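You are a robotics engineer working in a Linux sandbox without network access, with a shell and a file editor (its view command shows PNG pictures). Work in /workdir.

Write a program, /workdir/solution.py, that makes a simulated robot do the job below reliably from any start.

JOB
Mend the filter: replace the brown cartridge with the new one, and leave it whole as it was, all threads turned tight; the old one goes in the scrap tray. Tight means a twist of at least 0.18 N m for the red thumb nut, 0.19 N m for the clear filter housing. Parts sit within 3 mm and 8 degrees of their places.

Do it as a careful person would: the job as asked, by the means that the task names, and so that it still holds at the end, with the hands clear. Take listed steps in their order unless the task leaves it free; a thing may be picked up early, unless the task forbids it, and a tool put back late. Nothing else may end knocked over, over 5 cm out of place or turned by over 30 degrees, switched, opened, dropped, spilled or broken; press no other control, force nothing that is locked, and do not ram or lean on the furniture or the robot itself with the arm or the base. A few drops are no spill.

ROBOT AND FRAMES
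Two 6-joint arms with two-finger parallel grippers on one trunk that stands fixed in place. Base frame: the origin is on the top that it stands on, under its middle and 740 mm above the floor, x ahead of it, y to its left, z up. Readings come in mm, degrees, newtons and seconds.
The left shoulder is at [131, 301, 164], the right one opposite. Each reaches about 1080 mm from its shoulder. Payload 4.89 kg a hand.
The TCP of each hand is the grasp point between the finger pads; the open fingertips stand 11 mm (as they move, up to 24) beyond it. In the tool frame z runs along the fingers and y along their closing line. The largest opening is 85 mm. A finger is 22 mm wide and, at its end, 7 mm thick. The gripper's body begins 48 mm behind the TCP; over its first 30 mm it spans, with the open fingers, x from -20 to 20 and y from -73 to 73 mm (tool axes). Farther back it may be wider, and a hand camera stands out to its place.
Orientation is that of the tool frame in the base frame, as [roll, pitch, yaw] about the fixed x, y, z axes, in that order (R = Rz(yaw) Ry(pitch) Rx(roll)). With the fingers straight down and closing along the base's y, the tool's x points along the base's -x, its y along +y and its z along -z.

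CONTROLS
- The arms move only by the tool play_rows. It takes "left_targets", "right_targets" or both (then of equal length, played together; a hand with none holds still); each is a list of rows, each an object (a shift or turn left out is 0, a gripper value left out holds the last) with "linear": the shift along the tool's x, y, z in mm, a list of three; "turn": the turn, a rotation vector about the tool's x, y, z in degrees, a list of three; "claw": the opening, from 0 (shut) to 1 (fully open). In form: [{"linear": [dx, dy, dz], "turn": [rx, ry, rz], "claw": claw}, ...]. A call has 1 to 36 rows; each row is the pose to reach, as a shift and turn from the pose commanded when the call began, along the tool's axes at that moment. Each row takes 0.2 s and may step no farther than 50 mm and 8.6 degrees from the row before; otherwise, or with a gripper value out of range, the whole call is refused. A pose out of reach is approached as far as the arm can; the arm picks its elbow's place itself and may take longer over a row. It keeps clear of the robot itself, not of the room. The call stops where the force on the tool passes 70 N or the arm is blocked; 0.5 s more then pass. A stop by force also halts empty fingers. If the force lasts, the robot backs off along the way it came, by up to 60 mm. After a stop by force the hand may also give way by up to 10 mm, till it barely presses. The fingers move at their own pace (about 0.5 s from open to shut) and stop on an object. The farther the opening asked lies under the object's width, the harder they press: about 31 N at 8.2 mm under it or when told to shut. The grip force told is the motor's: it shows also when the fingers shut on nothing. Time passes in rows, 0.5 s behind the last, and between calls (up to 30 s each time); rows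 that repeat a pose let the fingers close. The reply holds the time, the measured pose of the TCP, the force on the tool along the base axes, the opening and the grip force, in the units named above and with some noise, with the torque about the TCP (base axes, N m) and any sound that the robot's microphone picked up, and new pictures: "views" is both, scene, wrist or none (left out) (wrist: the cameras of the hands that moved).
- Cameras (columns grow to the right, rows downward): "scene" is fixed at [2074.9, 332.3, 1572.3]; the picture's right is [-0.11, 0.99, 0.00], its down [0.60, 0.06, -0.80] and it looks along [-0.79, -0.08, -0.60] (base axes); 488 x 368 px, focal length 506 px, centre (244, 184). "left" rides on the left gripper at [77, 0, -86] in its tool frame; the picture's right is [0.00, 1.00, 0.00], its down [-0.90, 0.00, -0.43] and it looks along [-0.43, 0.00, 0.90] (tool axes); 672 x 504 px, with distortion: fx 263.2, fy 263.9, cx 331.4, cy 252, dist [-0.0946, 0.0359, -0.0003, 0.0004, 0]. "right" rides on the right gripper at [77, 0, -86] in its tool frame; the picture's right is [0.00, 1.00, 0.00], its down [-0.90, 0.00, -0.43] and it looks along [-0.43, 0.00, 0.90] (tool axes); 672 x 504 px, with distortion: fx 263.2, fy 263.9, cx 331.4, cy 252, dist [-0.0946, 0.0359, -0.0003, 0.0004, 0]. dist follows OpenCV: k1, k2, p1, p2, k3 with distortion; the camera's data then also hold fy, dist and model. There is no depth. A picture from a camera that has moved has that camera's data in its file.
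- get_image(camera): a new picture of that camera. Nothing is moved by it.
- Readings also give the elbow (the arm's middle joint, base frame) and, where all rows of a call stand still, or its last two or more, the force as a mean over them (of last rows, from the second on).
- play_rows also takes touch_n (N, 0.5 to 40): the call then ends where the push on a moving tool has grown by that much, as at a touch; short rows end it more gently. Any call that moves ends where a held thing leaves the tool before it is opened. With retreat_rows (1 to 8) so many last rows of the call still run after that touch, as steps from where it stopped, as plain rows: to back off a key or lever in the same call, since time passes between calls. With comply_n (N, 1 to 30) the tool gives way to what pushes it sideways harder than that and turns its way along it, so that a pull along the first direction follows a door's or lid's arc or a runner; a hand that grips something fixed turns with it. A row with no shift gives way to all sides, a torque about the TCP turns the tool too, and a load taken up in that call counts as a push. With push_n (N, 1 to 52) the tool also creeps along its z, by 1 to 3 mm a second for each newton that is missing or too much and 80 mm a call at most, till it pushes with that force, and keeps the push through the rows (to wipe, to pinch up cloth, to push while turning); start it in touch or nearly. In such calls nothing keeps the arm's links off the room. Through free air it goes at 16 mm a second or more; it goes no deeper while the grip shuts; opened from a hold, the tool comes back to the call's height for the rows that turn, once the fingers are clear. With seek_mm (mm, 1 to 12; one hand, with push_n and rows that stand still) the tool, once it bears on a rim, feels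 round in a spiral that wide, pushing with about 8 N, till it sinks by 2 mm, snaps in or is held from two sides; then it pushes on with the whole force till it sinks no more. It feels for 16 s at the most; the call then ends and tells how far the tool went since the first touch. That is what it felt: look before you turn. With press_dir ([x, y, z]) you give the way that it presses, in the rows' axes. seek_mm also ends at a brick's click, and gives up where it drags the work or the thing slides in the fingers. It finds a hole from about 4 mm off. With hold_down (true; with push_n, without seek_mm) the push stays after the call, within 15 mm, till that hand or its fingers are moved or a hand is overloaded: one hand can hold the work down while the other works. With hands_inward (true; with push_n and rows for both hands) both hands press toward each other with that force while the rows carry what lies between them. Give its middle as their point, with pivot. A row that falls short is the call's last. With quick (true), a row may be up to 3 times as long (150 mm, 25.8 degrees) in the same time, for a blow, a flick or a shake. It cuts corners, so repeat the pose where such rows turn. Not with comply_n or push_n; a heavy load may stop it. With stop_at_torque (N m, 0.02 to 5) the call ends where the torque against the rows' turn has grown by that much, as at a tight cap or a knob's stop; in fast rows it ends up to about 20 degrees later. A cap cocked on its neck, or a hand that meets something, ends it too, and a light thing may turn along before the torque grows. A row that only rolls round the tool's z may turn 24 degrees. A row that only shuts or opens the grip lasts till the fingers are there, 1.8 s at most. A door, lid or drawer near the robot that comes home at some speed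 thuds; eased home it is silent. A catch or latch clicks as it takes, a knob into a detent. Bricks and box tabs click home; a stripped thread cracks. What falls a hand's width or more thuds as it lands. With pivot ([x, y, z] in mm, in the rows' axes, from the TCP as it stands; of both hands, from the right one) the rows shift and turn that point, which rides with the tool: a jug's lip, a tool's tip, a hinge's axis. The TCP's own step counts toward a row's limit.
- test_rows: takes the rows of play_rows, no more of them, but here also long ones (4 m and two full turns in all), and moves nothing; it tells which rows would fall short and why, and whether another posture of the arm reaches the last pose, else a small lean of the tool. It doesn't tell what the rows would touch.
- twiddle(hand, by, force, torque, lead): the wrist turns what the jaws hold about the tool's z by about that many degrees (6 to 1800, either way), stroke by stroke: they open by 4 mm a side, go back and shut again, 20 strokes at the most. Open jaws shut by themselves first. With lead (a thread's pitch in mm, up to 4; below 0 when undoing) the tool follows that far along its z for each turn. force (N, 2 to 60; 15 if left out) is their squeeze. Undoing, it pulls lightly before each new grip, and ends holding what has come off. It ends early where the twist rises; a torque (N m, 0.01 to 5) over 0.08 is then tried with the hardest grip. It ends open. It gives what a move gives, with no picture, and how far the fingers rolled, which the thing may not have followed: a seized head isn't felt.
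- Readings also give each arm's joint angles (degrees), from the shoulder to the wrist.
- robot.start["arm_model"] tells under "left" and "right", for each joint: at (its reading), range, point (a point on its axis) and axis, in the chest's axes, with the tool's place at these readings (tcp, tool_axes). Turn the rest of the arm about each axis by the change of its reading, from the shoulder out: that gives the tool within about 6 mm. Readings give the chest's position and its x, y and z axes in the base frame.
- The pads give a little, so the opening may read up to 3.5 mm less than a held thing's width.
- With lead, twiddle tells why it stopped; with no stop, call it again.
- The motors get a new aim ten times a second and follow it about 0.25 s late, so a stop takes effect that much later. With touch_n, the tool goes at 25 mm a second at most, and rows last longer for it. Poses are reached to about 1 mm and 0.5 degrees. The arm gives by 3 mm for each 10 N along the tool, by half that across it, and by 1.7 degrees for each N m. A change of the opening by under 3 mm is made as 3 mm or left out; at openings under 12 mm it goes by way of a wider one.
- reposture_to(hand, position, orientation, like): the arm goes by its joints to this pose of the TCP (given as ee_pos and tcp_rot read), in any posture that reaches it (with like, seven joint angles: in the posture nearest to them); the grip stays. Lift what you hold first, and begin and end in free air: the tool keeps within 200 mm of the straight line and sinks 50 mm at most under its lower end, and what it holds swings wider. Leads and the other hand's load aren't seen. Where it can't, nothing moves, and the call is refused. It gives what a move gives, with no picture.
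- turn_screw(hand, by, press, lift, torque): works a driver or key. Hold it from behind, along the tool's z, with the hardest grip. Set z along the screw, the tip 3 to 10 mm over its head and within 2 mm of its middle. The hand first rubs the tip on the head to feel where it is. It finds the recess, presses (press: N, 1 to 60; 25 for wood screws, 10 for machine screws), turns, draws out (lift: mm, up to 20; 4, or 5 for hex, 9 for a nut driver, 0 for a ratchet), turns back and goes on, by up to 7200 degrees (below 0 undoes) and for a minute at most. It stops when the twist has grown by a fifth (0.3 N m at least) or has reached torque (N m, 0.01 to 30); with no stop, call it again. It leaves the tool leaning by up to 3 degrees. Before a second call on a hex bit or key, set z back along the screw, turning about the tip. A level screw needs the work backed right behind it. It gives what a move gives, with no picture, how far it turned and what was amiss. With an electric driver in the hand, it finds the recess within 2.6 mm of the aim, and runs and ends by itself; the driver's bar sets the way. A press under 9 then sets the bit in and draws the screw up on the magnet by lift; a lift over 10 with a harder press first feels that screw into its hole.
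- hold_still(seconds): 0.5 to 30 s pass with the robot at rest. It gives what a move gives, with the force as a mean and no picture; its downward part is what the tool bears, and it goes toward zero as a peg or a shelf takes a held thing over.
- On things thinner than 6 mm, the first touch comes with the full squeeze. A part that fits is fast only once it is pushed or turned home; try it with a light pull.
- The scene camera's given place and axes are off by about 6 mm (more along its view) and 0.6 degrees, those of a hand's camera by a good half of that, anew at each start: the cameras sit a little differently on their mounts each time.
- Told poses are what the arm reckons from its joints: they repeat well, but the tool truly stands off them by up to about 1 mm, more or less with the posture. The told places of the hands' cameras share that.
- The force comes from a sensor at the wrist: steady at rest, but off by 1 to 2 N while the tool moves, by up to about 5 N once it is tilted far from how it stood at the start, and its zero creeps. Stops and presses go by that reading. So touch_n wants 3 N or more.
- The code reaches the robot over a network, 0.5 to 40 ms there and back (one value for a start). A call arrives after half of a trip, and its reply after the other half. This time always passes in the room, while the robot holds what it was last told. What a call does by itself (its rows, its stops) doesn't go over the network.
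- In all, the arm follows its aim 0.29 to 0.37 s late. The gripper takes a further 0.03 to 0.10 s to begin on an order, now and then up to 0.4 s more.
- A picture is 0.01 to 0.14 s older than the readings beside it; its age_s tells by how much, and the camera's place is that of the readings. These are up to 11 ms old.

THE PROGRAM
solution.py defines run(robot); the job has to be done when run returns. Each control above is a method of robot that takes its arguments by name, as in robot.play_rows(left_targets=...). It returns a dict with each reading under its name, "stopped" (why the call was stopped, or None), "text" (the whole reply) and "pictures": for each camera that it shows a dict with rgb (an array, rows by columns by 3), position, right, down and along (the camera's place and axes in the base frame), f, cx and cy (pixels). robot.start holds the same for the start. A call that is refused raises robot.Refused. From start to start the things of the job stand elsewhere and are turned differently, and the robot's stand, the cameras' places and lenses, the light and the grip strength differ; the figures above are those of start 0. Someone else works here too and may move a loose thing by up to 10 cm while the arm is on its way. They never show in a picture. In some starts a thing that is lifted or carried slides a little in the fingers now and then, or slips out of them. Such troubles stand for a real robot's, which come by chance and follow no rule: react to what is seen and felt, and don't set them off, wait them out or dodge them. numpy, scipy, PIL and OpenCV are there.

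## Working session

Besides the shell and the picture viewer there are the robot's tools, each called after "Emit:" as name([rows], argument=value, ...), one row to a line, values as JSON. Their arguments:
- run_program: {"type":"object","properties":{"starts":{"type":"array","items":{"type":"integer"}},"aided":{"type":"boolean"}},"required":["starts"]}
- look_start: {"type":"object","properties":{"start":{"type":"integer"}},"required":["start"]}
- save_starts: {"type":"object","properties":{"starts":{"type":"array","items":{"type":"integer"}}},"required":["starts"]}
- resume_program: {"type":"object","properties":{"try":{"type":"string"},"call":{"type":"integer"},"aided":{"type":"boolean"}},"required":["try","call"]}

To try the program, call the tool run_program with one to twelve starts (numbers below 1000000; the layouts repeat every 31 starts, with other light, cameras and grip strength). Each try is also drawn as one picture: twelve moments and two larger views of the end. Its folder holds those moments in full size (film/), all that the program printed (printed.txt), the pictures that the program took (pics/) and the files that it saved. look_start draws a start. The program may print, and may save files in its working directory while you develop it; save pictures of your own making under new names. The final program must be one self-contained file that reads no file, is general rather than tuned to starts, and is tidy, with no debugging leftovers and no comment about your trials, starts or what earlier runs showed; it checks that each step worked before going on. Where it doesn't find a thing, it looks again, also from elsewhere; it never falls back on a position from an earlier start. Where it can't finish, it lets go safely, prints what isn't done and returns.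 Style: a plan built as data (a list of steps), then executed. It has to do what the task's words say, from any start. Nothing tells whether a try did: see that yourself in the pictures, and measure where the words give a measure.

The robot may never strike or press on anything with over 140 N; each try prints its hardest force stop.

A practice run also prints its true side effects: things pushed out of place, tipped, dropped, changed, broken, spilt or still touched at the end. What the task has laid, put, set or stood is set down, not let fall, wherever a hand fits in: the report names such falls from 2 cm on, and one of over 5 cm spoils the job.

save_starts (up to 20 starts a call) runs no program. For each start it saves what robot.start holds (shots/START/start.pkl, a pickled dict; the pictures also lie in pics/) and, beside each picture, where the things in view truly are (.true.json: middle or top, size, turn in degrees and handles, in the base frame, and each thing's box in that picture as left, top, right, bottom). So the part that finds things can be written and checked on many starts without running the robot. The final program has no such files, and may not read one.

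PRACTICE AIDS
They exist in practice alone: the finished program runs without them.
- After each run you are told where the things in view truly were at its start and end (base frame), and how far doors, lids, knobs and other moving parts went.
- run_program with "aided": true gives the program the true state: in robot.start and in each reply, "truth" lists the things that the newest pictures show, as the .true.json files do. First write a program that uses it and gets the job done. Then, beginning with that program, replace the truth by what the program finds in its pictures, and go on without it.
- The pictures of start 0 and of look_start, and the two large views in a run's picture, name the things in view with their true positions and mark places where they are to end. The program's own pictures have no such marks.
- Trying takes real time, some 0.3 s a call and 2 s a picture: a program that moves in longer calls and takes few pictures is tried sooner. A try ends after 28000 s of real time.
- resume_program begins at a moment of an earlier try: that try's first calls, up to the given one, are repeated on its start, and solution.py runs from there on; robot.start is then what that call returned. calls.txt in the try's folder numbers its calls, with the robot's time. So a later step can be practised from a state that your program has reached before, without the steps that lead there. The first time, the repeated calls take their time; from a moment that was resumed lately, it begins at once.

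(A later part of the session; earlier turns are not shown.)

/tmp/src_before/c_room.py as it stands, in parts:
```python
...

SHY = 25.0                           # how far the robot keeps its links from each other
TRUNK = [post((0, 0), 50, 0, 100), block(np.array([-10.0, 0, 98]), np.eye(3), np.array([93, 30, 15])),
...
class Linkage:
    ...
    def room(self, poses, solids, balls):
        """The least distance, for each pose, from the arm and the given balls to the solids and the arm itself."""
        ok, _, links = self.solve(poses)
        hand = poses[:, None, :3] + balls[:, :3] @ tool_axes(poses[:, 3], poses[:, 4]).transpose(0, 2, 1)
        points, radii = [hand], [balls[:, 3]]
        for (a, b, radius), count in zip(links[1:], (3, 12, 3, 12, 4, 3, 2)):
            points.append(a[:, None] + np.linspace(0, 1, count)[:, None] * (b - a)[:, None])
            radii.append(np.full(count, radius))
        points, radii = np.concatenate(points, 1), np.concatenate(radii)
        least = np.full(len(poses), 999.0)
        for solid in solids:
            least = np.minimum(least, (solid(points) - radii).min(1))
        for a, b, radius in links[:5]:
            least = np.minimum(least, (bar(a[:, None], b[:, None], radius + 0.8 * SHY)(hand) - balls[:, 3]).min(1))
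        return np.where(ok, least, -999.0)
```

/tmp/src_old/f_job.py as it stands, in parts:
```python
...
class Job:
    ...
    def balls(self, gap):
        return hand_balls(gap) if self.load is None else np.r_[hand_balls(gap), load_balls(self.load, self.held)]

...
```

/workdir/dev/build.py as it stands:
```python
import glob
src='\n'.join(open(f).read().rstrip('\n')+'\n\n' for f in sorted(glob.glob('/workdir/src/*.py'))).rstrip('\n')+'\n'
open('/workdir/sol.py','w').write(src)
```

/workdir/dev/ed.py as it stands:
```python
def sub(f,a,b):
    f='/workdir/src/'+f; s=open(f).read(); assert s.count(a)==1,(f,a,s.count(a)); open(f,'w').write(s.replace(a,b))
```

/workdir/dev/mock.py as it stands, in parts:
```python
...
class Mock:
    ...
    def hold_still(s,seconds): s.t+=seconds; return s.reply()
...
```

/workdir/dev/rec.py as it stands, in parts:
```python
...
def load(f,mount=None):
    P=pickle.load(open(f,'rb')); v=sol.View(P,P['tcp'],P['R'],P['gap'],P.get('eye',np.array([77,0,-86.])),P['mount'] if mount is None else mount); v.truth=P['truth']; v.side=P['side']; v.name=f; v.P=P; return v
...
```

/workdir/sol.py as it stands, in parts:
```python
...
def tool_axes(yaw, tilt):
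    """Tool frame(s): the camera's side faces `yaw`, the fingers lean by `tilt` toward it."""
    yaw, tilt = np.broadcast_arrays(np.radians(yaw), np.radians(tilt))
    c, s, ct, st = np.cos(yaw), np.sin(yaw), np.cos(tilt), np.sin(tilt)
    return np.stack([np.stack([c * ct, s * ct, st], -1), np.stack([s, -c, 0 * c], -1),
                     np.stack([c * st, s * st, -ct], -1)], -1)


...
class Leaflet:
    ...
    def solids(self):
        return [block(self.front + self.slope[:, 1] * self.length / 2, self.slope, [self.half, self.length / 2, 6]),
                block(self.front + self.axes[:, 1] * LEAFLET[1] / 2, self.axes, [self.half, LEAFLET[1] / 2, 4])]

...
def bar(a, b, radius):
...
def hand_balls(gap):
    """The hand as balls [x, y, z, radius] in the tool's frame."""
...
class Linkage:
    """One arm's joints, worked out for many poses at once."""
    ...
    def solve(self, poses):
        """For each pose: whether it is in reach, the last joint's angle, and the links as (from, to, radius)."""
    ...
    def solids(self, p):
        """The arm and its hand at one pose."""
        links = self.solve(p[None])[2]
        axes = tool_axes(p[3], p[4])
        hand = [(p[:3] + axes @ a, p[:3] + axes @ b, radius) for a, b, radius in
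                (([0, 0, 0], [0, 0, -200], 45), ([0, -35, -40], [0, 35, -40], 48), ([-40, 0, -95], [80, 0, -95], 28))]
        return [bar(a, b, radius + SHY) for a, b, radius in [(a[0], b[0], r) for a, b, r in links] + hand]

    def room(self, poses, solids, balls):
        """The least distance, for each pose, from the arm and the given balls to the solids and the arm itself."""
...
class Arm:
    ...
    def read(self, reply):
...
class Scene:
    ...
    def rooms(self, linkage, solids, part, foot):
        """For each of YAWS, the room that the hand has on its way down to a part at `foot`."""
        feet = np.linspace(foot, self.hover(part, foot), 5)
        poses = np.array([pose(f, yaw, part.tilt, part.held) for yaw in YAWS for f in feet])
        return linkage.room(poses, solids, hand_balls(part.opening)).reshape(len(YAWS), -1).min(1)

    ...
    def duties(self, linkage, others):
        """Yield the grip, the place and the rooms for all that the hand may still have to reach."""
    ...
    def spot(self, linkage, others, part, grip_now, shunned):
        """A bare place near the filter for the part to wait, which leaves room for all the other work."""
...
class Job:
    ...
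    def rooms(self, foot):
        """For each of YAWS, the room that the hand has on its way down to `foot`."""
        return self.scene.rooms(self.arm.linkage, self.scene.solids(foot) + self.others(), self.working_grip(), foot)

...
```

```bash
cd /workdir; for s in 248 257 253; do echo "== $s"; grep -A22 -m1 "TOPPLE" runs/022_start$s/log.txt | cut -c1-190; done
```

```text
== 248
    TOPPLE new cartridge 55.49237904947557 False
        . t118 [293.8   7.8 106.4 130.   30. ] at [293.7   7.7 106.1] f [-1.  -0.9 -0.5] tz -0.08 gap 85.3 sq 0 
        . t120 [293.8   7.8 106.4 130.   30. ] at [293.9   7.6 106.9] f [-0.9 -0.6 -0.7] tz -0.06 gap 0.0 sq 28 
Trouble: tipped out on purpose.
        . t122 [293.8   7.8 106.4 130.   30. ] at [293.9   7.7 106.9] f [-0.9 -0.6 -0.8] tz -0.07 gap 65.5 sq 0 
        . t123 [293.8   7.8 106.4 130.   30. ] at [293.9   7.6 106.9] f [-0.9 -0.6 -0.8] tz -0.08 gap 65.5 sq 0 touch=15 
        . t125 [290.5  11.9 260.  130.   15. ] at [290.3  12.3 260.1] f [-0.5 -0.3 -0.9] tz -0.01 gap 85.3 sq 0 
    spy v23 new True [319.7  29.4   0. ]  TRUE (array([320.,  30.,   0.]), 0)
        . t128 [319.7  24.4 106.7  90.   30. ] at [320.3  24.2 107.2] f [-1.   0.2 -0.1] tz -0.01 gap 65.2 sq 0 
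    over [319.7  29.4   0. ] tilt 30 yaw 90 room 46 of 69
    spy v24 new True [321.   29.8   0. ]  TRUE (array([320.,  30.,   0.]), 0)
        . t130 [321.1  24.8  88.7  90.1  30. ] at [321.   24.4  88.1] f [-0.8  0.5  0. ] tz 0.02 gap 65.2 sq 0 
        . t133 [321.1  24.8  36.7  90.1  30. ] at [321.1  24.7  36.5] f [-0.7  0.3 -0.3] tz 0.03 gap 65.2 sq 0 touch=6 
        . t135 [321.1  24.8  36.7  90.1  30. ] at [321.1  24.7  36.6] f [-0.8  0.5 -0.1] tz 0.03 gap 47.5 sq 35 
        . t138 [321.1  24.8 106.7  90.1  30. ] at [320.9  24.7 106.6] f [-1.   0.5 -1. ] tz -0.02 gap 47.5 sq 35 touch=15 
    spot (distance,distance,distance,distance) new new ([290.6  11.6   0. ]) -> [250.6 -28.4   0. ] 
        . t141 [251.5 -33.3 106.7 100.   30. ] at [251.4 -33.6 106.2] f [-0.5  0.3 -0.6] tz 0.03 gap 47.5 sq 35 
    over [250.6 -28.4   0. ] tilt 30 yaw 100 room 41 of 60
    rough v25 new shift [0.1 0.3 0.1] agree 0.44 foot [250.7 -28.4  69.7] TRUE (array([250., -28.,  70.]), 0)
        . t144 [251.3 -33.6  81.5 100.   30. ] at [251.4 -33.3  81.9] f [-1.   0.6 -0.4] tz 0.02 gap 47.5 sq 35 
        . t147 [251.3 -33.6  27.5 100.   30. ] at [251.5 -33.3  36.6] f [-0.5  0.2  0.2] tz 0.02 gap 47.5 sq 34 touch=4 STOP stopped in row 12 (right hand): the force on the tool changed by 
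    lower [250.6 -28.4   0. ] 45 4 8 -> True 
        . t148 [251.5 -33.3  36.6  99.9  30.2] at [251.5 -33.3  36.5] f [-0.6  0.3 -0.5] tz 0.01 gap 65.5 sq 0 
== 257
    TOPPLE new cartridge 63.69275282449844 False
        . t111 [329.2 -28.4 106.6 120.   30. ] at [329.2 -28.7 106.8] f [ 0.7 -0.1  0.7] tz 0.01 gap 85.1 sq 0 
        . t114 [329.2 -28.4 106.6 120.   30. ] at [329.2 -28.7 106.7] f [ 0.7 -0.1  0.7] tz 0.01 gap 0.0 sq 28 
Trouble: tipped out on purpose.
        . t115 [329.2 -28.4 106.6 120.   30. ] at [329.2 -28.7 106.6] f [ 0.7 -0.2  0.7] tz 0.05 gap 65.3 sq 0 
        . t116 [329.2 -28.4 106.6 120.   30. ] at [329.2 -28.7 106.6] f [ 0.7 -0.2  0.7] tz 0.02 gap 65.3 sq 0 touch=15 
        . t118 [326.3 -23.5 260.  120.   15. ] at [326.1 -23.6 260.6] f [ 0.5 -0.1  0. ] tz 0.00 gap 85.1 sq 0 
    spy v22 new True [321.6 -27.9   0. ]  TRUE (array([321., -27.,   0.]), 0)
        . t122 [326.3 -29.6 106.7 160.   30. ] at [326.4 -29.3 107.2] f [1.1 0.  1. ] tz 0.01 gap 65.3 sq 0 
    over [321.6 -27.9   0. ] tilt 30 yaw 160 room 47 of 55
    spy v23 new True [320.9 -27.4   0. ]  TRUE (array([321., -27.,   0.]), 0)
        . t123 [325.6 -29.2  88.7 159.9  30. ] at [325.5 -29.   88.9] f [ 1.4 -0.3  1.2] tz 0.01 gap 65.3 sq 0 
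        . t127 [325.6 -29.2  36.7 159.9  30. ] at [325.4 -29.1  36.8] f [ 1.4 -0.2  1.1] tz 0.03 gap 65.3 sq 0 touch=6 
        . t129 [325.6 -29.2  36.7 159.9  30. ] at [325.4 -29.1  36.9] f [ 1.2 -0.1  1.4] tz 0.02 gap 47.9 sq 35 
        . t132 [325.6 -29.2 106.4 159.9  30. ] at [325.3 -29.  106. ] f [ 0.7 -0.1  0.1] tz 0.01 gap 47.9 sq 35 touch=15 
    spot (distance,distance,distance,distance) new new ([326.6 -23.7   0. ]) -> [286.6 -63.7   0. ] 
        . t135 [291.3 -65.5 106.7 160.   30. ] at [291.4 -65.8 106.1] f [1.6 0.3 0.4] tz 0.05 gap 47.9 sq 35 
    over [286.6 -63.7   0. ] tilt 30 yaw 160 room 47 of 60
    rough v24 new shift [-0.5 -0.1  1.1] agree 0.53 foot [286.2 -64.2  70.5] TRUE (array([286., -64.,  70.]), 0)
        . t137 [291.8 -65.3  80.6 160.   30. ] at [291.5 -65.7  81. ] f [ 1.6 -0.7  1.1] tz -0.01 gap 47.9 sq 34 
        . t140 [291.8 -65.3  26.6 160.   30. ] at [291.7 -64.9  36.7] f [1.2 0.1 2. ] tz 0.03 gap 47.9 sq 35 touch=4 STOP stopped in row 12 (right hand): the force on the tool changed by as 
    lower [286.6 -63.7   0. ] 45 4 8 -> True 
        . t141 [291.7 -64.9  36.7 159.9  30. ] at [291.7 -64.9  36.7] f [1.2 0.1 1.6] tz 0.02 gap 65.7 sq 0 
== 253
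    TOPPLE new cartridge 56.80214366515037 False
        . t114 [ 154.5 -203.1  106.7  149.9   30. ] at [ 154.3 -203.3  106.7] f [ 0.3 -0.3 -1.1] tz -0.01 gap 84.7 sq 0 
        . t116 [ 154.5 -203.1  106.7  149.9   30. ] at [ 154.3 -203.2  106.6] f [ 0.  -0.3 -1.2] tz -0.01 gap 0.0 sq 23 
Trouble: tipped out on purpose.
        . t118 [ 154.5 -203.1  106.7  149.9   30. ] at [ 154.3 -203.2  106.6] f [ 0.  -0.3 -1.2] tz -0.02 gap 65.2 sq 0 
        . t119 [ 154.5 -203.1  107.4  149.9   30. ] at [ 154.2 -203.   107.6] f [ 0.1 -0.1 -1.4] tz 0.00 gap 65.2 sq 0 touch=15 
        . t121 [ 149.8 -200.4  260.   149.9   15. ] at [ 150.  -200.1  259.9] f [-0.1  0.1 -0.9] tz -0.01 gap 85.1 sq 0 
    spy v25 new False [ 149.8 -200.4    0. ]  TRUE (array([ 202., -193.,    4.]), 90)
      fallen 0.70 [ 204.  -195.1   23.4] 5; 0.67 [ 203.  -195.1   23.4] 180; 0.59 [ 204.  -190.1   23.4] 100;
    spy_lying v25 new True [ 204.  -195.1    0. ] 5.0 TRUE (array([ 202., -193.,    4.]), 90)
        . t132 [ 213.5 -194.3  102.9    5.   -30. ] at [ 213.7 -193.9  102.7] f [-0.5  0.7 -0.7] tz 0.05 gap 63.3 sq 0 
      fallen 0.82 [ 201.  -193.1   23.4] 8; 0.36 [ 199.  -201.1   23.4] 152; 0.32 [ 187.  -195.1   23.4] 8;
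    spy_lying v26 new True [ 201.  -193.1    0. ] 7.5 TRUE (array([ 202., -193.,    4.]), 90)
    over_lying [ 204.  -195.1    0. ] grip 24 w 47 tilt 60 r 23 [ 213.6 -194.1  102.8    4.9  -30. ] -> [ 210.4 -191.9   32.9    7.5  -30. ]
        . t134 [ 210.4 -191.9   84.9    7.5  -30. ] at [ 209.9 -192.1   85.3] f [-0.3  0.6 -0.2] tz 0.02 gap 63.3 sq 0 
        . t138 [ 210.4 -191.9   32.9    7.5  -30. ] at [ 209.9 -192.    32.5] f [-0.5  0.4 -0.1] tz 0.01 gap 63.3 sq 0 touch=6 
        . t139 [ 210.4 -191.9   32.9    7.5  -30. ] at [ 210.  -191.9   33. ] f [-0.5  0.4 -0.2] tz 0.01 gap 47.7 sq 30 
        . t142 [ 210.4 -191.9   79.4    7.5  -30. ] at [ 210.  -191.7   79.1] f [-1.2  0.7 -1.5] tz 0.03 gap 47.7 sq 30 touch=15 
    spot (distance,distance,distance,distance) new new ([ 150.3 -200.4    0. ]) -> [ 110.3 -240.4    0. ] 
        . t149 [  92.6 -213.7   99.5  168.8   54.2] at [  92.7 -214.6   99.7] f [ 0.1  0.4 -3.1] tz 0.02 gap 47.1 sq 30 
        . t151 [ 119.8 -240.4   99.5  180.    60. ] at [ 119.9 -240.9   99.5] f [-0.3  0.9 -2.6] tz 0.07 gap 47.1 sq 30 
        . t151 [ 119.8 -240.4   99.5  180.    60. ] at [ 119.8 -240.9   99.5] f [-0.8  0.6 -2.3] tz 0.04 gap 47.1 sq 29 
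    over [ 110.3 -240.4    0. ] tilt 60 yaw 180 room 39 of 39
```

```bash
cd /workdir; grep -B6 -A3 -m2 "held up" runs/022_start269/log.txt | cut -c1-230; echo; grep -B12 -m1 "no free way" runs/022_start251/log.txt | cut -c1-200
```

```text
        . t49 [326.  612.8 608.2 240.    0. ] at [326.1 613.6 607.8] f [ 0.  -0.1 -0.1] tz 0.01 gap 85.1 sq 0 
Done: choose the working arm
        . t55 [195.  90. 330. 340.   0.] at [194.6  89.7 329.6] f [ 0.3 -0.3  0.4] tz -0.01 gap 70.0 sq 0 
        . t62 [195.  90. 330. 160.   0.] at [194.8  89.5 329.6] f [ 0.5 -0.8  0.3] tz -0.02 gap 70.0 sq 0 
        . t64 [195.  90. 235. 160.   0.] at [195.3  89.5 235.4] f [ 0.1 -0.3  0.5] tz 0.00 gap 70.0 sq 0 
        . t68 [195.  90. 250. 250.  25.] at [195.1  89.5 249.2] f [ 1.  -0.7  0.4] tz -0.10 gap 70.0 sq 0 STOP None
Trouble: the right arm was held up on its way.
        . t70 [264.6  69.9 338.  263.3  18.8] at [264.2  70.  337.8] f [ 0.7 -0.7  0.2] tz -0.07 gap 70.0 sq 0 
        . t74 [195.  90. 338. 340.   0.] at [195.3  90.2 337.3] f [ 0.5 -0.5 -0.1] tz -0.01 gap 70.0 sq 0 
        . t74 [195.  90. 338. 340.   0.] at [194.4  90.6 338.5] f [ 0.4 -0.3 -0.1] tz -0.02 gap 70.0 sq 0 
        . t81 [195.  90. 338. 160.   0.] at [195.2  90.2 338.2] f [ 0.5 -0.3  0.3] tz -0.02 gap 70.0 sq 0 
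        . t83 [195.  90. 243. 160.   0.] at [195.1  89.7 242.8] f [ 0.3 -0.3  0.2] tz -0.01 gap 70.0 sq 0 
        . t87 [195.  90. 258. 250.  25.] at [194.6  90.2 256.5] f [ 1.2 -1.   0.4] tz -0.11 gap 70.0 sq 0 STOP None
Trouble: the right arm was held up on its way.
        . t90 [264.3  70.3 346.  262.3  18.4] at [265.5  69.6 345.7] f [ 1.1 -0.3  0.6] tz -0.09 gap 70.0 sq 0 
        . t93 [195.  90. 346. 340.   0.] at [195.4  90.4 346.1] f [ 0.5 -0.3  0.1] tz 0.00 gap 70.0 sq 0 
        . t94 [195.  90. 346. 340.   0.] at [195.6  90.3 346. ] f [ 0.4 -0.2  0.2] tz -0.01 gap 70.0 sq 0 

        . t725 [  66.5 -134.2   95.5  280.     0. ] at [  66.5 -133.9   95.4] f [-1.1  0.3 -0.3] tz 0.01 gap 49.6 sq 28 
    over [  66.5 -134.2    0. ] tilt 0.0 yaw 280 room 40 of 40
    rough v57 spacer shift [ 0.1 -0.2 -1. ] agree 0.68 foot [  66.7 -134.1   68.9] TRUE (array([  67. , -134. ,   69.5]), 0)
        . t729 [  66.5 -134.1  185.5  280.    18.4] at [  67.2 -134.5  185.7] f [-1.2  0.3 -0.9] tz 0.06 gap 49.6 sq 29 
    TOPPLE blue spacer 18.34676825508289 True
        . t730 [  66.8 -134.2  185.6  280.1   18.4] at [  67.2 -134.5  185.7] f [-1.1  0.5 -1.1] tz 0.05 gap 85.1 sq 0 
        . t732 [  66.8 -134.2  185.6  280.1   18.4] at [  67.2 -134.5  185.6] f [-1.2  0.6 -0.8] tz 0.07 gap 0.0 sq 23 
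Trouble: tipped out on purpose.
        . t733 [  66.8 -134.2  185.6  280.1   18.4] at [  67.2 -134.5  185.6] f [-1.2  0.6 -0.8] tz 0.06 gap 67.3 sq 0 
        . t734 [  66.8 -134.2  185.6  280.1   18.4] at [  67.2 -134.5  185.6] f [-1.2  0.6 -0.9] tz 0.05 gap 67.3 sq 0 touch=15 
        . t736 [  68.9 -142.9  260.   280.1   15. ] at [  68.8 -143.2  259.8] f [-1.   0.6 -0.6] tz 0.03 gap 85.1 sq 0 
    spy v58 spacer True [ 79.8 -51.6   0. ]  TRUE (array([ 79. , -52. ,   0.5]), 0)
Trouble: the hand has no free way with the blue spacer.
```

```bash
cd /workdir; ls runs/022_start269 | head -20; grep -n -E "t ?=? ?6[3-9]\." runs/022_start269/calls.txt | head; sed -n 1,3p runs/022_start269/calls.txt | cut -c1-300; grep -E "held up|STOP None" -n runs/022_start269/log.txt | cut -c1-200; sed -n '/Done: choose/,/Done: measure the filter/p' runs/022_start269/log.txt | tail -14 | cut -c1-170
```

```text
calls.txt
film
film.png
log.txt
pics
printed.txt
solution.py
v001.pkl
v002.pkl
v003.pkl
v004.pkl
v005.pkl
v006.pkl
v007.pkl
v008.pkl
v009.pkl
v010.pkl
v011.pkl
v012.pkl
v013.pkl
1 1.9 s play_rows
2 1.9 s get_image
3 3.5 s play_rows
33:        . t68 [195.  90. 250. 250.  25.] at [195.1  89.5 249.2] f [ 1.  -0.7  0.4] tz -0.10 gap 70.0 sq 0 STOP None
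34:Trouble: the right arm was held up on its way.
40:        . t87 [195.  90. 258. 250.  25.] at [194.6  90.2 256.5] f [ 1.2 -1.   0.4] tz -0.11 gap 70.0 sq 0 STOP None
41:Trouble: the right arm was held up on its way.
47:        . t106 [195.  90. 266. 250.  25.] at [195.   89.2 265.4] f [ 1.2 -0.9  0.4] tz -0.12 gap 70.0 sq 0 STOP None
48:Trouble: the right arm was held up on its way.
60:        . t133 [195.  90. 274. 250.  25.] at [197.9  87.7 276.7] f [ 1.4 -1.2  0.4] tz -0.12 gap 70.0 sq 0 STOP None
61:Trouble: the right arm was held up on its way.
73:        . t159 [195.  90. 282. 250.  25.] at [197.8  87.5 285.4] f [ 1.1 -0.9  0.7] tz -0.11 gap 70.0 sq 0 STOP None
74:Trouble: the right arm was held up on its way.
        . t164 [195.  90. 370. 340.   0.] at [194.4  89.7 369.4] f [ 0.6 -0.5  0.5] tz 0.00 gap 70.0 sq 0 
        . t165 [195.  90. 370. 340.   0.] at [195.   89.8 369.5] f [ 0.5 -0.3  0.6] tz 0.00 gap 70.0 sq 0 
        . t167 [195.   89.9 464.  340.   -0. ] at [195.   89.7 463.8] f [ 0.6 -0.7  0.4] tz -0.02 gap 70.0 sq 0 
        . t171 [198.  87. 464. 247.  18.] at [198.7  86.8 463.9] f [ 1.2 -0.4  0.4] tz -0.07 gap 70.0 sq 0 
        . t172 [198.  87. 414. 247.  18.] at [197.7  87.2 414.2] f [ 1.  -0.6  1.3] tz -0.05 gap 70.0 sq 0 
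        . t173 [195.  90. 410. 250.  20.] at [194.8  90.3 410. ] f [ 0.8 -0.8  1. ] tz -0.05 gap 70.0 sq 0 
        . t174 [197.9  87.1 414.  247.   18. ] at [197.8  87.3 414.1] f [ 0.8 -0.7  0.6] tz -0.06 gap 70.0 sq 0 
        . t178 [195.  90. 370. 160.   0.] at [195.1  90.  369.9] f [ 0.4 -0.1  0.9] tz 0.01 gap 70.0 sq 0 
        . t180 [195.  90. 275. 160.   0.] at [195.1  90.3 275.3] f [ 0.2 -0.3  1. ] tz 0.02 gap 70.0 sq 0 
        . t184 [195.  90. 275. 250.   0.] at [195.1  90.2 275.2] f [ 0.4 -0.1  0.2] tz 0.01 gap 70.0 sq 0 
        . t188 [195.  90. 275. 340.   0.] at [195.2  89.7 274.7] f [ 0.3 -0.3  0.7] tz -0.01 gap 70.0 sq 0 
    calibrate ((v30,housing),(v31,housing),(v32,housing),(v33,housing)) [195.  90.   0.] -> ([191.   91.6   0. ],[-2.1 -0.9 -4.3 -0.   0.  -0. ],0.31) 
    find_turn (v1,v3,v4,v6) [191.   91.6   0. ] -> 44 
Done: measure the filter
```

```bash
cd /workdir; for s in 248 257 253; do echo "== $s"; grep -A14 -m1 "TOPPLE clear" runs/022_start$s/log.txt | cut -c1-190; grep " moved " runs/022_start$s/log.txt; done
```

```text
== 248
    TOPPLE clear housing 25.35455710423875 True
        . t233 [370.8 111.9 237.7 269.9  25.4] at [370.8 111.9 238.2] f [ 0.5 -0.5  0.3] tz -0.10 gap 85.3 sq 0 
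        . t236 [370.8 111.9 237.7 269.9  25.4] at [370.7 111.9 238. ] f [ 0.4 -0.7  0.3] tz -0.07 gap 0.0 sq 28 
Trouble: tipped out on purpose.
      SOUND 236.8 t: 236.8 left_ee_pos: [325.5, 612.2, 608.2] left_tcp_rot: [180.0, 0.0, -119.8] left_wrist_force: [0.8, -0.9, -0.4] left
        . t237 [370.8 111.9 237.7 269.9  25.4] at [370.7 111.9 238. ] f [ 0.4 -0.6  0.3] tz -0.08 gap 58.0 sq 0 
        . t238 [370.8 111.9 237.7 269.9  25.4] at [370.7 111.9 238. ] f [ 0.4 -0.6  0.3] tz -0.09 gap 58.0 sq 0 touch=15 
        . t240 [370.5  40.3 260.  269.9  15. ] at [369.9  40.2 259.6] f [ 0.5 -0.1 -0.2] tz -0.06 gap 85.0 sq 0 
      moved filter scrap [338.0, 280.0, 4.0] -> [335.0, 290.0, 4.0] tilt None v28
      moved scrap tray [338.0, 280.0, 18.0] -> [335.0, 290.0, 18.0] tilt 0 v28
    spy v28 housing False [370.5  40.3   0. ]  TRUE (array([1339. , -209. , -787.5]), 90)
      fallen 0.28 [139.9 113.2  57.7] 336; 0.27 [126.9 119.2  31.7] 340;
    spy_lying v28 housing False [370.5  40.3   0. ]  TRUE (array([1339. , -209. , -787.5]), 90)
        . t247 [370.5  40.3 260.  341.9  15. ] at [370.3  39.8 260. ] f [-0.1  0.4 -0.4] tz -0.01 gap 85.0 sq 0 
    spy v29 housing False [370.5  40.3   0. ]  TRUE (array([1339. , -209. , -787.5]), 90)
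      moved filter scrap [338.0, 280.0, 4.0] -> [335.0, 290.0, 4.0] tilt None v28
      moved scrap tray [338.0, 280.0, 18.0] -> [335.0, 290.0, 18.0] tilt 0 v28
== 257
    TOPPLE clear housing 23.349083076627586 True
        . t217 [406.3  56.5 238.2 260.1  23.3] at [406.4  56.4 238.3] f [-0.6  0.   0.1] tz 0.07 gap 85.1 sq 0 
      SOUND 219.7 t: 219.7 left_ee_pos: [326.3, 613.0, 608.3] left_tcp_rot: [-180.0, 0.1, -119.9] left_wrist_force: [0.1, -1.0, -0.5] lef
        . t220 [406.3  56.5 238.2 260.1  23.3] at [406.4  56.3 238.2] f [-0.6  0.   0.2] tz 0.06 gap 0.0 sq 28 
Trouble: tipped out on purpose.
        . t221 [406.3  56.5 238.2 260.1  23.3] at [406.4  56.3 238.2] f [-0.6  0.   0.3] tz 0.07 gap 57.8 sq 0 
        . t222 [406.3  56.5 238.2 260.1  23.3] at [406.4  56.3 238.1] f [-0.6 -0.   0.2] tz 0.06 gap 57.8 sq 0 touch=15 
        . t224 [395.3  -9.9 260.  260.1  15. ] at [394.8 -10.2 260.3] f [-0.1  0.4 -0.1] tz 0.03 gap 85.1 sq 0 
      moved filter scrap [409.0, 239.0, 4.0] -> [391.0, 310.0, 4.0] tilt None v27
      moved scrap tray [409.0, 239.0, 18.0] -> [391.0, 310.0, 18.0] tilt 0 v27
    spy v27 housing False [395.3  -9.9   0. ]  TRUE (array([1323. , -327. , -787.5]), 90)
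      fallen 0.38 [166.8  98.8  31.7] 326; 0.35 [182.8  88.8  57.7] 324; 0.30 [160.8  65.8  31.7] 351;
    spy_lying v27 housing False [395.3  -9.9   0. ]  TRUE (array([1323. , -327. , -787.5]), 90)
        . t231 [395.3  -9.9 260.  332.1  15. ] at [395.4 -10.2 259.7] f [-1.2  0.   0.3] tz 0.04 gap 85.1 sq 0 
    spy v28 housing False [395.3  -9.9   0. ]  TRUE (array([1323. , -327. , -787.5]), 90)
      moved filter scrap [409.0, 239.0, 4.0] -> [391.0, 310.0, 4.0] tilt None v27
      moved scrap tray [409.0, 239.0, 18.0] -> [391.0, 310.0, 18.0] tilt 0 v27
== 253
    TOPPLE clear housing 26.165071576577443 True
        . t270 [210.4 -40.3 238.1 200.1  26.3] at [210.7 -40.4 238.2] f [-0.8  0.3 -0.4] tz 0.02 gap 84.7 sq 0 
        . t273 [210.4 -40.3 238.1 200.1  26.3] at [210.7 -40.4 238.2] f [-0.8  0.3 -0.2] tz 0.00 gap 0.0 sq 17 
Trouble: tipped out on purpose.
      SOUND 274.0 t: 274.0 left_ee_pos: [210.7, -40.4, 238.1] left_tcp_rot: [180.0, -26.4, -159.9] left_wrist_force: [-0.7, 0.2, -0.1] le
        . t274 [210.4 -40.3 238.1 200.1  26.3] at [210.7 -40.4 238.1] f [-0.8  0.3 -0.2] tz 0.00 gap 57.2 sq 0 
        . t275 [210.4 -40.3 238.1 200.1  26.3] at [210.7 -40.4 238.1] f [-0.9  0.3 -0.2] tz 0.01 gap 57.2 sq 0 touch=15 
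        . t277 [140.9 -65.6 260.  200.1  15. ] at [141.  -65.8 260.2] f [-0.4 -0.3  0.3] tz -0.04 gap 85.1 sq 0 
      moved filter scrap [235.0, 127.0, 4.0] -> [234.0, 162.0, 4.0] tilt None v33
      moved scrap tray [235.0, 127.0, 18.0] -> [234.0, 162.0, 18.0] tilt 0 v33
    spy v33 housing False [140.9 -65.6   0. ]  TRUE (array([ 189. , -609. , -787.5]), 90)
      fallen
    spy_lying v33 housing False [140.9 -65.6   0. ]  TRUE (array([ 189. , -609. , -787.5]), 90)
        . t283 [140.9 -65.6 260.  272.1  15. ] at [140.7 -65.5 259.7] f [-0.8 -0.3  0.7] tz 0.02 gap 85.1 sq 0 
      moved clear filter housing [189.0, -609.0, -707.0] -> [132.0, -637.0, -707.0] tilt 90 v34
      moved filter scrap [235.0, 127.0, 4.0] -> [234.0, 162.0, 4.0] tilt None v33
      moved scrap tray [235.0, 127.0, 18.0] -> [234.0, 162.0, 18.0] tilt 0 v33
      moved clear filter housing [189.0, -609.0, -707.0] -> [132.0, -637.0, -707.0] tilt 90 v34
```

```bash
cd /workdir; cat dev/evlie.py; grep -B3 -A16 "SLIP" runs/022_start251/log.txt | cut -c1-190 | head -50; grep -h "SLIP" runs/022_start*/log.txt | cut -c1-200
```

```text
import sys,time,glob; sys.path[:0]=['/workdir','/workdir/dev']
import rec, sol
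from sol import *
P=getattr(sol,sys.argv[1])
for f in sys.argv[2:]:
    v=rec.load(f); t=[t for t in v.truth if t['name']==rec.NAMES[P.name]]; t0=time.time()
    g=level_grid(v.tcp,260,3,P.radius).reshape(-1,3); g=g[v.shows(g)]
    r=fallen(v,P,g); print(f[-12:],t and (t[0]['centre'],t[0]['tilt'],t[0]['yaw']),*['%.2f %s %.0f;'%(a,b[:2],c) for a,b,c in r[:3]],'%.1fs'%(time.time()-t0))
        . t205 [226.4 -14.2 202.  270.    0. ] at [226.4 -14.7 201.4] f [-0.6  0.6 -1.2] tz 0.00 gap 39.5 sq 29 
        . t206 [226.4 -14.2 205.  270.    0. ] at [226.5 -14.6 204.7] f [-0.3 -0.  -1.2] tz -0.03 gap 39.5 sq 28 
        . t208 [226.4 -14.2 213.  270.    0. ] at [226.2 -14.9 212.6] f [-0.3  0.3 -1.4] tz 0.01 gap 39.5 sq 28 touch=6 
        . t210 [226.4 -14.2 338.4 270.    0. ] at [226.5 -14.7 236.7] gap 0.0 SLIP stopped in row 4 (right hand): the held thing left the tool; the commanded pose is now the measured one
Trouble: what the hand held slipped out of it.
        . t211 [226.5 -14.7 236.7 270.   -0.4] at [226.5 -14.7 236.5] f [-0.3  0.1 -0.6] tz 0.00 gap 57.2 sq 0 
        . t216 [226.5 -14.7 338.2 270.   -0.4] at [226.1 -14.9 337.9] f [ 0.2  0.1 -0.5] tz 0.00 gap 57.2 sq 0 touch=15 
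        . t218 [226.2 -13.5 260.  270.   15. ] at [226.1 -13.8 259.6] f [-0.4  0.2  0.1] tz 0.07 gap 85.1 sq 0 
    rough v26 housing shift [0.1 0.2 2. ] agree 1.04 foot [226.5 -14.   31. ] TRUE (array([226. , -14. ,  32.5]), 0)
    rise_on_rod v26 housing -> 5.48 
        . t226 [226.4 -14.2 234.5  90.    0. ] at [225.6 -13.8 234.2] f [-0.8  0.2  0.5] tz 0.02 gap 57.2 sq 0 
        . t227 [226.4 -14.2 234.4  90.1   0. ] at [227.1 -14.9 235.3] f [-0.5  0.5  0.3] tz 0.01 gap 57.2 sq 0 
        . t230 [226.4 -14.2 199.5  90.1   0. ] at [226.  -14.1 199.3] f [0.1 0.1 0.4] tz 0.01 gap 57.2 sq 0 touch=6 
        . t230 [226.4 -14.2 199.5  90.    0. ] at [226.  -14.1 199.5] f [0.1 0.  0.2] tz 0.01 gap 57.2 sq 0 
        . t232 [226.4 -14.2 199.5  90.    0. ] at [225.9 -14.1 199.7] f [-0.2  0.   0.4] tz 0.03 gap 38.4 sq 29 
        . t233 [226.4 -14.2 202.5  90.    0. ] at [226.  -13.9 202.4] f [ 0.   0.3 -2.3] tz 0.00 gap 38.4 sq 29 
        . t234 [226.4 -14.2 210.5  90.    0. ] at [226.2 -14.  210. ] f [ 0.   0.2 -1.5] tz 0.00 gap 38.4 sq 29 touch=6 
        . t240 [226.4 -14.2 338.5  90.    0. ] at [225.6 -13.9 338.5] f [-0.1  0.5 -1.3] tz -0.01 gap 38.4 sq 29 touch=15 
    spot (distance,distance,distance,distance) housing housing () -> [126.4 125.8   0. ] 
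        . t244 [188.3  79.2 338.5  98.1   0. ] at [188.1  79.6 338.9] f [ 0.  -0.4 -1.4] tz 0.00 gap 38.4 sq 29 
        . t210 [226.4 -14.2 338.4 270.    0. ] at [226.5 -14.7 236.7] gap 0.0 SLIP stopped in row 4 (right hand): the held thing left the tool; the commanded pose is now the measured one
```

```bash
cd /workdir; cat > /tmp/t1.py <<'E'
import sys,pickle,glob; sys.path[:0]=['/workdir','/workdir/dev']
from sol import *
st=pickle.load(open(sorted(glob.glob('shots/*/start.pkl'))[0],'rb'))
L=Linkage(st,'right')
for z in (250,282):
  for t in (10,15,18,20,22,25,30):
    p=np.array([[195,90,z,250,t]],float)
    ok,roll,links=L.solve(p); balls=hand_balls(70)
    hand=p[:,None,:3]+balls[:,:3]@tool_axes(p[:,3],p[:,4]).transpose(0,2,1)
    d=[(bar(a[:,None],b[:,None],r)(hand)-balls[:,3]) for a,b,r in links[:5]]
    print(z,t,ok,roll.round(),L.room(p,[],balls).round(1),[ (round(float(x.min())),int(x.argmin())) for x in d])
E
OMP_NUM_THREADS=1 python3 /tmp/t1.py
```

```text
250 10 [ True] [-9.] [63.4] [(413, 3), (403, 3), (342, 3), (356, 3), (83, 2)]
250 15 [ True] [-8.] [63.] [(424, 3), (414, 3), (337, 3), (342, 3), (83, 2)]
250 18 [ True] [-8.] [62.7] [(430, 3), (421, 3), (333, 3), (333, 3), (83, 2)]
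250 20 [ True] [-8.] [62.6] [(434, 3), (425, 3), (330, 3), (327, 3), (83, 2)]
250 22 [ True] [-8.] [62.5] [(439, 3), (430, 3), (326, 3), (321, 3), (82, 2)]
250 25 [ True] [-7.] [62.3] [(445, 3), (436, 21), (321, 3), (312, 3), (82, 2)]
250 30 [ True] [-7.] [61.9] [(448, 11), (436, 21), (310, 3), (297, 3), (82, 2)]
282 10 [ True] [-9.] [63.4] [(426, 3), (417, 3), (341, 3), (346, 3), (83, 2)]
282 15 [ True] [-8.] [63.] [(437, 3), (428, 3), (333, 3), (331, 3), (83, 2)]
282 18 [ True] [-8.] [62.7] [(443, 3), (434, 3), (328, 3), (322, 3), (83, 2)]
282 20 [ True] [-8.] [62.6] [(447, 3), (439, 3), (324, 3), (315, 3), (83, 2)]
282 22 [ True] [-8.] [62.5] [(452, 3), (442, 21), (320, 3), (309, 3), (82, 2)]
282 25 [ True] [-7.] [62.3] [(454, 11), (442, 21), (314, 3), (300, 3), (82, 2)]
282 30 [ True] [-7.] [61.9] [(454, 11), (442, 21), (301, 3), (285, 3), (82, 2)]
```

```bash
cd /workdir; awk '$2>55 && $2<72' runs/022_start269/calls.txt; cat > solution.py <<'E'
import sys; sys.path[:0]=['/workdir','/workdir/dev']
import sol, numpy as np
from sol import *
def run(robot):
    s=robot.start
    print(s['text'][:1500])
    r=robot.test_rows(right_targets=[{"turn":[0,t,0]} for t in (2,4,6,8,10)]); print(r['text'])
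    r=robot.test_rows(right_targets=[{"turn":[0,-t,0]} for t in (2,4,6,8,10)]); print(r['text'])
    r=robot.hold_still(seconds=1); print(r['text'][:1200])
E
```

```text
32 55.1 s play_rows
33 55.1 s get_image
34 61.2 s play_rows
35 62.0 s play_rows
36 62.0 s get_image
37 64.0 s play_rows
38 64.1 s get_image
39 67.9 s play_rows
40 70.3 s play_rows
```

Emit:
resume_program(try="022_start269", call=39)

```text
start 269: the program ran to its end; ended at 69 s after 3 calls; force stops 0; side effects: none; picture: runs/023_start269/film.png
truly, at the start (base frame, mm): new cartridge middle [194.0, -121.0, 20.0], turned -112.0 degrees; black carbon block middle [191.0, 92.0, 108.0], turned 45.0 degrees; teal pressure disc middle [191.0, 92.0, 132.0], turned 45.0 degrees; clear filter housing middle [191.0, 92.0, 107.0], turned 45.0 degrees; brown cartridge middle [191.0, 92.0, 58.0], turned 45.0 degrees; filter scrap top [479.0, 288.0, 4.0], turned 9.0 degrees; scrap tray middle [479.0, 288.0, 18.0], turned 9.0 degrees
truly, at the end (base frame, mm): new cartridge middle [194.0, -121.0, 20.0], turned -112.0 degrees; black carbon block middle [191.0, 92.0, 108.0], turned 45.0 degrees; teal pressure disc middle [191.0, 92.0, 132.0], turned 45.0 degrees; clear filter housing middle [191.0, 92.0, 107.0], turned 45.0 degrees; brown cartridge middle [191.0, 92.0, 58.0], turned 45.0 degrees; filter scrap top [479.0, 288.0, 4.0], turned 9.0 degrees; scrap tray middle [479.0, 288.0, 18.0], turned 9.0 degrees
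t: 67.9
left_ee_pos: [325.8, 613.0, 608.5]
left_tcp_rot: [-180.0, 0.0, -120.0]
left_wrist_force: [0.1, 0.0, 0.2]
left_ft_torque: [0.0, 0.03, 0.0]
left_finger_gap: 85.1
left_grasp_force: 0.1
left_joint angles: [-60.0, -11.4, 0.0, 57.9, 46.5, 90.0, 0.0]
left_elbow: [24.1, 344.1, 581.0]
right_ee_pos: [195.1, 89.6, 249.3]
right_tcp_rot: [179.8, -23.5, -115.6]
right_wrist_force: [1.0, -0.7, 0.4]
right_ft_torque: [0.13, 0.12, -0.1]
right_finger_gap: 70.0
right_grasp_force: 0.0
right_joint angles: [61.0, 17.5, 0.0, 81.0, 75.1, 91.1, -3.2]
right_elbow: [116.0, -305.0, 569.1]
right hand out of reach, approached as far as the arm can: row 14 (row 14: the arm would meet the other arm; short by 1.0 mm and 4.0 degrees)
right joints allow a turn about the tool's z of: [170.0, -170.0]
chest position: [-0.0, 0.0, 164.0]
chest axes: [[1.0, 0.0, 0.0], [0.0, 1.0, 0.0], [0.0, 0.0, 1.0]]
right hand would fall short: row 2, 3, 4, 5 (row 2: the arm would meet the other arm; short by 0.0 mm and 4.0 degrees; another posture of the arm reaches the last pose)
every row is in reach
t: 69.4
left_ee_pos: [325.8, 612.9, 608.5]
left_tcp_rot: [-180.0, 0.0, -120.0]
left_wrist_force: [-0.1, -0.1, 0.0]
left_mean force: [-0.03, 0.05, -0.02]
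left_ft_torque: [0.0, -0.01, 0.02]
left_finger_gap: 85.1
left_grasp_force: 0.1
left_joint angles: [-60.0, -11.4, 0.0, 57.9, 46.5, 90.0, 0.0]
left_elbow: [24.1, 344.1, 581.0]
right_ee_pos: [195.1, 89.5, 249.4]
right_tcp_rot: [179.8, -23.5, -115.7]
right_wrist_force: [1.1, -0.5, 0.6]
right_mean force: [1.06, -0.63, 0.48]
right_ft_torque: [0.11, 0.12, -0.1]
right_finger_gap: 70.0
right_grasp_force: 0.0
right_joint angles: [61.0, 17.5, 0.0, 81.0, 75.1, 91.1, -3.1]
right_elbow: [116.0, -305.0, 569.1]
chest position: [-0.0, 0.0, 164.0]
chest axes: [[1.0, 0.0, 0.0], [0.0, 1.0, 0.0], [0.0, 0.0, 1.0]]
```

```bash
cd /workdir; cat > /tmp/t1.py <<'E'
import sys,pickle,glob; sys.path[:0]=['/workdir','/workdir/dev']
from sol import *
st=pickle.load(open(sorted(glob.glob('shots/*/start.pkl'))[0],'rb'))
L=Linkage(st,'right'); I=Linkage(st,'left')
S=I.solids(np.array([326,612.8,608.2,240,0.]))
for p in ([195,90,250,244.4,23.5],[195,90,250,250,25],[195,90,258,250,25],[198,88,285,245,23],[198,87,414,247,18],[195,90,410,250,20],[195,90,275,250,0]):
    p=np.array([p],float); print(p,[round(float(L.room(p,[s],hand_balls(70))[0])) for s in S])
print(I.solve(np.array([[326,612.8,608.2,240,0.]]))[2][3], L.solve(np.array([[195,90,250,244.4,23.5]]))[2][5:7])
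E
OMP_NUM_THREADS=1 python3 /tmp/t1.py; cat dev/plansim.py | head -60
```

```text
[[195.   90.  250.  244.4  23.5]] [64, 64, 30, 33, 64, 64, 64, 64, 64, 64, 64]
[[195.  90. 250. 250.  25.]] [62, 62, 19, 26, 62, 62, 62, 62, 62, 62, 62]
[[195.  90. 258. 250.  25.]] [62, 62, 18, 21, 62, 62, 62, 62, 62, 62, 62]
[[198.  88. 285. 245.  23.]] [63, 63, 31, 18, 63, 63, 63, 63, 63, 63, 63]
[[198.  87. 414. 247.  18.]] [63, 63, 45, 22, 63, 63, 63, 63, 63, 63, 63]
[[195.  90. 410. 250.  20.]] [63, 63, 34, 11, 63, 63, 63, 63, 63, 63, 63]
[[195.  90. 275. 250.   0.]] [64, 64, 64, 64, 64, 64, 64, 64, 64, 64, 64]
(array([[144.34531071, 273.71308847, 580.53276898]]), array([[ 23.93090969, 343.11316566, 580.53276898]]), 64) [(array([[314.03451711,  29.51887308, 511.72360137]]), array([[192.34954518,  96.70027492, 511.72360137]]), 42), (array([[187.02928683,  87.06374652, 516.50190352]]), array([[236.68976642, 177.01325484, 471.90016416]]), 42)]
"""offline test of the planner on the true layouts"""
import sys; sys.path[:0]=['/workdir','/workdir/dev']
import pickle, glob, json, numpy as np, time, types
from sol import *
if __name__=="__main__": np.set_printoptions(precision=0,suppress=True,linewidth=200)
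LEAF={16:(-262,-22,39),0:(-208,59,39),1:(-312,-62,44),5:(-290,-150,64),18:(-187,-184,95),26:(-204,106,38)}
def layout(s):
    st=pickle.load(open(f'shots/{s}/start.pkl','rb')); T={}
    for c in ('scene','left','right'):
        for th in json.load(open(f'shots/{s}/pics/000_{c}.true.json'))['things']: T[th['name']]=th
    S=Scene(); h=T['clear filter housing']; S.axis=at(h['centre'],0); S.turn=h['yaw']; A=flat_axes(S.turn)
    for p in (HOUSING,NUT,DISC,CARBON,SPACER,OLD): S.place[p]=at(S.axis,p.seat)
    S.place[NEW]=at(T['new cartridge']['centre'],0)
    t=T.get('filter scrap'); S.tray=(at(t['top'],0),t['yaw']) if t else (S.axis+A@[280,-80,0],S.turn)
    if 'leaflet' in T: L=(*T['leaflet']['centre'][:2],T['leaflet']['yaw'])
    elif s in LEAF: L=LEAF[s]
    else: L=(*(S.axis+A@[-290,300,0])[:2],S.turn)
    S.leaflet=Leaflet(at(L,0)-96.5*heading(L[2]+90),L[2],225,True)
    return st,S
def arms(st):
    R=types.SimpleNamespace(start=dict(st,stopped=None)); A=[Arm(R,s) for s in ('left','right')]
    for a in A:
        W=a.linkage.wrist_at(a.linkage.swing(a.told),480,700); a.told=pose(W,180+math.degrees(math.atan2(W[1],W[0]+400)),50,(0,0,-242))
    return A
if __name__=='__main__':
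  for s in map(int,sys.argv[1:]):
    t0=time.time(); st,S=layout(s); A=arms(st)
    opts=[(arrange(S,w,i),w,i) for w,i in (A,A[::-1])]
    (sc,way),w,i=max(opts,key=lambda o:o[0][0]); sw=i.linkage.swing(i.told); i.told=way[-1]; others=i.linkage.solids(i.told)
    print(s,w.side,np.array([o[0][0] for o in opts]),'idle swing %.0f->%.0f'%(sw,i.linkage.swing(i.told)),'stroke',np.array(S.stroke(w.linkage,others)),end=' ')
    del S.place[HOUSING]
    for p in (HOUSING,NUT,DISC,CARBON,SPACER):
        S.place.pop(p,None)
        try: S.place[p]=S.spot(w.linkage,others,p); print((S.place[p]-S.axis)[:2],end='')
        except Trouble as e: print('NOSPOT',end='')
    print(' rooms',np.array([S.rooms(w.linkage,S.solids(f)+others,p,f).max() for p,f in S.duties()]),'%.0fs'%(time.time()-t0))
```

```bash
cd /workdir; python3 - <<'E'
s=open('dev/plansim.py').read()
s=s.replace("S.spot(w.linkage,others,p);","S.spot(w.linkage,others,p,p,[]);")
s=s.replace("np.array([S.rooms(w.linkage,S.solids(f)+others,p,f).max() for p,f in S.duties()])","np.array([r.max() for p,f,r in S.duties(w.linkage,others)])")
s=s.replace("if __name__=='__main__':\n  for s","if __name__=='__main__':\n  import sol,os; sol.SHY=float(os.environ.get('SHY',sol.SHY))\n  for s")
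open('dev/plansim.py','w').write(s)
E
cat dev/ed.py; python3 - <<'E'
import sys; sys.path.insert(0,'/workdir/dev')
from ed import sub
sub('c_room.py',"SHY = 25.0                           # how far the robot keeps its links from each other","SHY, SELF_SHY = 25.0, 20.0           # how far the robot keeps its arms apart, and a hand from its own arm")
sub('c_room.py',"radius + 0.8 * SHY","radius + SELF_SHY")
E
python3 dev/build.py; ls shots | tr '\n' ' '; export OMP_NUM_THREADS=1; (SHY=25 python3 dev/plansim.py $(seq 0 30) > /tmp/p25.txt 2>&1 &) ; SHY=45 python3 dev/plansim.py $(seq 0 30) > /tmp/p45.txt 2>&1; sleep 5; paste -d'\n' /tmp/p25.txt /tmp/p45.txt | sed -E 's/\](\[[^]]*\])+ rooms/] rooms/' | cut -c1-150
```

```text
def sub(f,a,b):
    f='/workdir/src/'+f; s=open(f).read(); assert s.count(a)==1,(f,a,s.count(a)); open(f,'w').write(s.replace(a,b))
0 1 10 11 12 13 14 15 16 17 18 19 2 20 21 22 23 24 25 26 27 28 29 3 30 4 5 6 7 8 9 
Still running in the background as job /tmp/bash_jobs.1000/31727ea09035 (pid 7386).
```

```bash
cat /tmp/bash_jobs.1000/31727ea09035/stdout | tail -62 | sed -E 's/idle swing//; s/stroke//; s/ +/ /g'
```

```text
0 1 10 11 12 13 14 15 16 17 18 19 2 20 21 22 23 24 25 26 27 28 29 3 30 4 5 6 7 8 9 
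0 right [-16. -12.] 31->90 [160. 340. 36.] [200. 20.] rooms [43. 54. 44. 64. 39. 37. 47. 53. 21.] 22s

1 right [-29. -22.] -34->60 [190. 370. 36.] [180. 0.] rooms [22. 40. 36. 64. 54. 38. 46. 42. 23.] 24s

2 left [-19. -21.] 15->-90 [ 0. 180. 36.] [-60. 160.] rooms [28. 30. 50. 64. 41. 36. 52. 35. 22.] 18s

3 right [-12. -12.] -4->60 [160. 340. 36.] [ 0. -180.] rooms [43. 54. 42. 64. 43. 51. 42. 42. 22.] 20s

4 left [-15. -26.] 16->-120 [ 40. 220. 36.] [-120. 140.] rooms [40. 54. 45. 64. 32. 55. 43. 47. 18.] 18s

5 right [-50. -40.] -30->60 [170. 350. 36.] [180. 0.] rooms [16. 52. 12. 64. 44. 31. 38. 44. 23.] 55s

6 right [-14. -13.] 5->120 [100. 280. 36.] [160. -60.] rooms [40. 46. 68. 64. 37. 49. 37. 39. 22.] 26s

7 left [-11. -19.] -39->-120 [ 0. 180. 36.] [180. 0.] rooms [49. 54. 45. 64. 45. 31. 49. 42. 23.] 31s

8 right [-31. -29.] 16->90 [100. 280. 36.] [120. 140.] rooms [38. 52. 12. 43. 37. 37. 45. 46. 23.] 40s

9 right [-26. -10.] 8->60 [160. 340. 36.] [180. 0.] rooms [57. 54. 40. 64. 38. 42. 47. 53. 22.] 22s

10 left [-44. -50.] -23->-150 [ 0. 180. 36.] [180. 0.] rooms [54. 54. 3. 64. 43. 44. 44. 37. 23.] 30s

11 right [-23. -16.] 35->120 [110. 290. 36.] [120. 140.] rooms [47. 44. 46. 37. 44. 49. 42. 47. 18.] 19s

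12 right [-133. -30.] -35->60 [170. 350. 36.] [180. 0.] rooms [16. 52. 26. 64. 34. 37. 50. 64. 22.] 37s

13 right [-12. -12.] 2->60 [160. 340. 36.] [ 0. -180.] rooms [35. 49. 39. 64. 42. 35. 46. 44. 22.] 25s

14 right [-38. -26.] 17->120 [160. 340. 36.] [ 0. -180.] rooms [35. 49. 16. 64. 41. 41. 64. 35. 22.] 17s

15 left [ -25. -349.] 0->-60 [ 40. 220. 36.] [ 140. -100.] rooms [19. 44. 32. 64. 39. 34. 31. 27. 22.] 35s

16 left [-22. -23.] -25->-120 [310. 490. 24.] [180. 40.] rooms [42. 36. 34. 64. 44. 44. 35. 39. 23.] 26s

17 right [-14. -12.] 25->120 [100. 280. 36.] [160. -60.] rooms [48. 54. 45. 64. 51. 32. 35. 36. 23.] 24s

18 left [-31. -66.] 0->-90 [330. 510. 31.] [ -80. -160.] rooms [20. 19. 53. 31. 37. 36. 51. 37. 21.] 13s

19 left [-10. -20.] 27->-0 [ 40. 220. 36.] [ 120. -140.] rooms [48. 54. 48. 65. 35. 44. 47. 41. 23.] 14s

20 right [-55. -30.] -38->60 [170. 350. 36.] [180. 0.] rooms [16. 52. 24. 64. 34. 37. 41. 64. 22.] 30s

21 right [-96. -10.] 21->60 [160. 340. 36.] [180. 40.] rooms [43. 54. 71. 64. 48. 38. 31. 37. 23.] 25s

22 right [-14. -12.] 19->120 [100. 280. 36.] [160. -60.] rooms [48. 54. 43. 64. 46. 47. 45. 36. 23.] 18s

23 left [-14. -20.] -38->-120 [ 0. 180. 36.] [180. 0.] rooms [49. 54. 35. 64. 43. 50. 39. 44. 23.] 22s

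24 left [-13. -14.] 11->0 [ 0. 180. 36.] [180. 0.] rooms [50. 54. 36. 64. 38. 45. 37. 46. 22.] 16s

25 right [-26. -14.] 16->120 [110. 290. 36.] [-140. 100.] rooms [47. 44. 41. 34. 37. 40. 46. 41. 22.] 24s

26 right [-84. -11.] 41->120 [160. 340. 36.] [180. 0.] rooms [43. 54. 58. 64. 35. 43. 43. 42. 22.] 22s

27 left [-14. -18.] 4->-120 [ 40. 220. 36.] [160. -60.] rooms [53. 54. 62. 64. 41. 47. 40. 35. 18.] 25s

28 left [-12. -15.] 12->0 [ 0. 180. 36.] [120. 120.] rooms [52. 54. 37. 64. 43. 42. 55. 46. 22.] 26s

29 left [-10. -10.] -2->-90 [ 40. 220. 36.] [160. -60.] rooms [53. 54. 57. 64. 44. 40. 42. 47. 22.] 26s

30 right [-13. -12.] 11->150 [100. 280. 36.] [-140. 100.] rooms [47. 54. 45. 58. 39. 48. 41. 50. 23.] 24s
```

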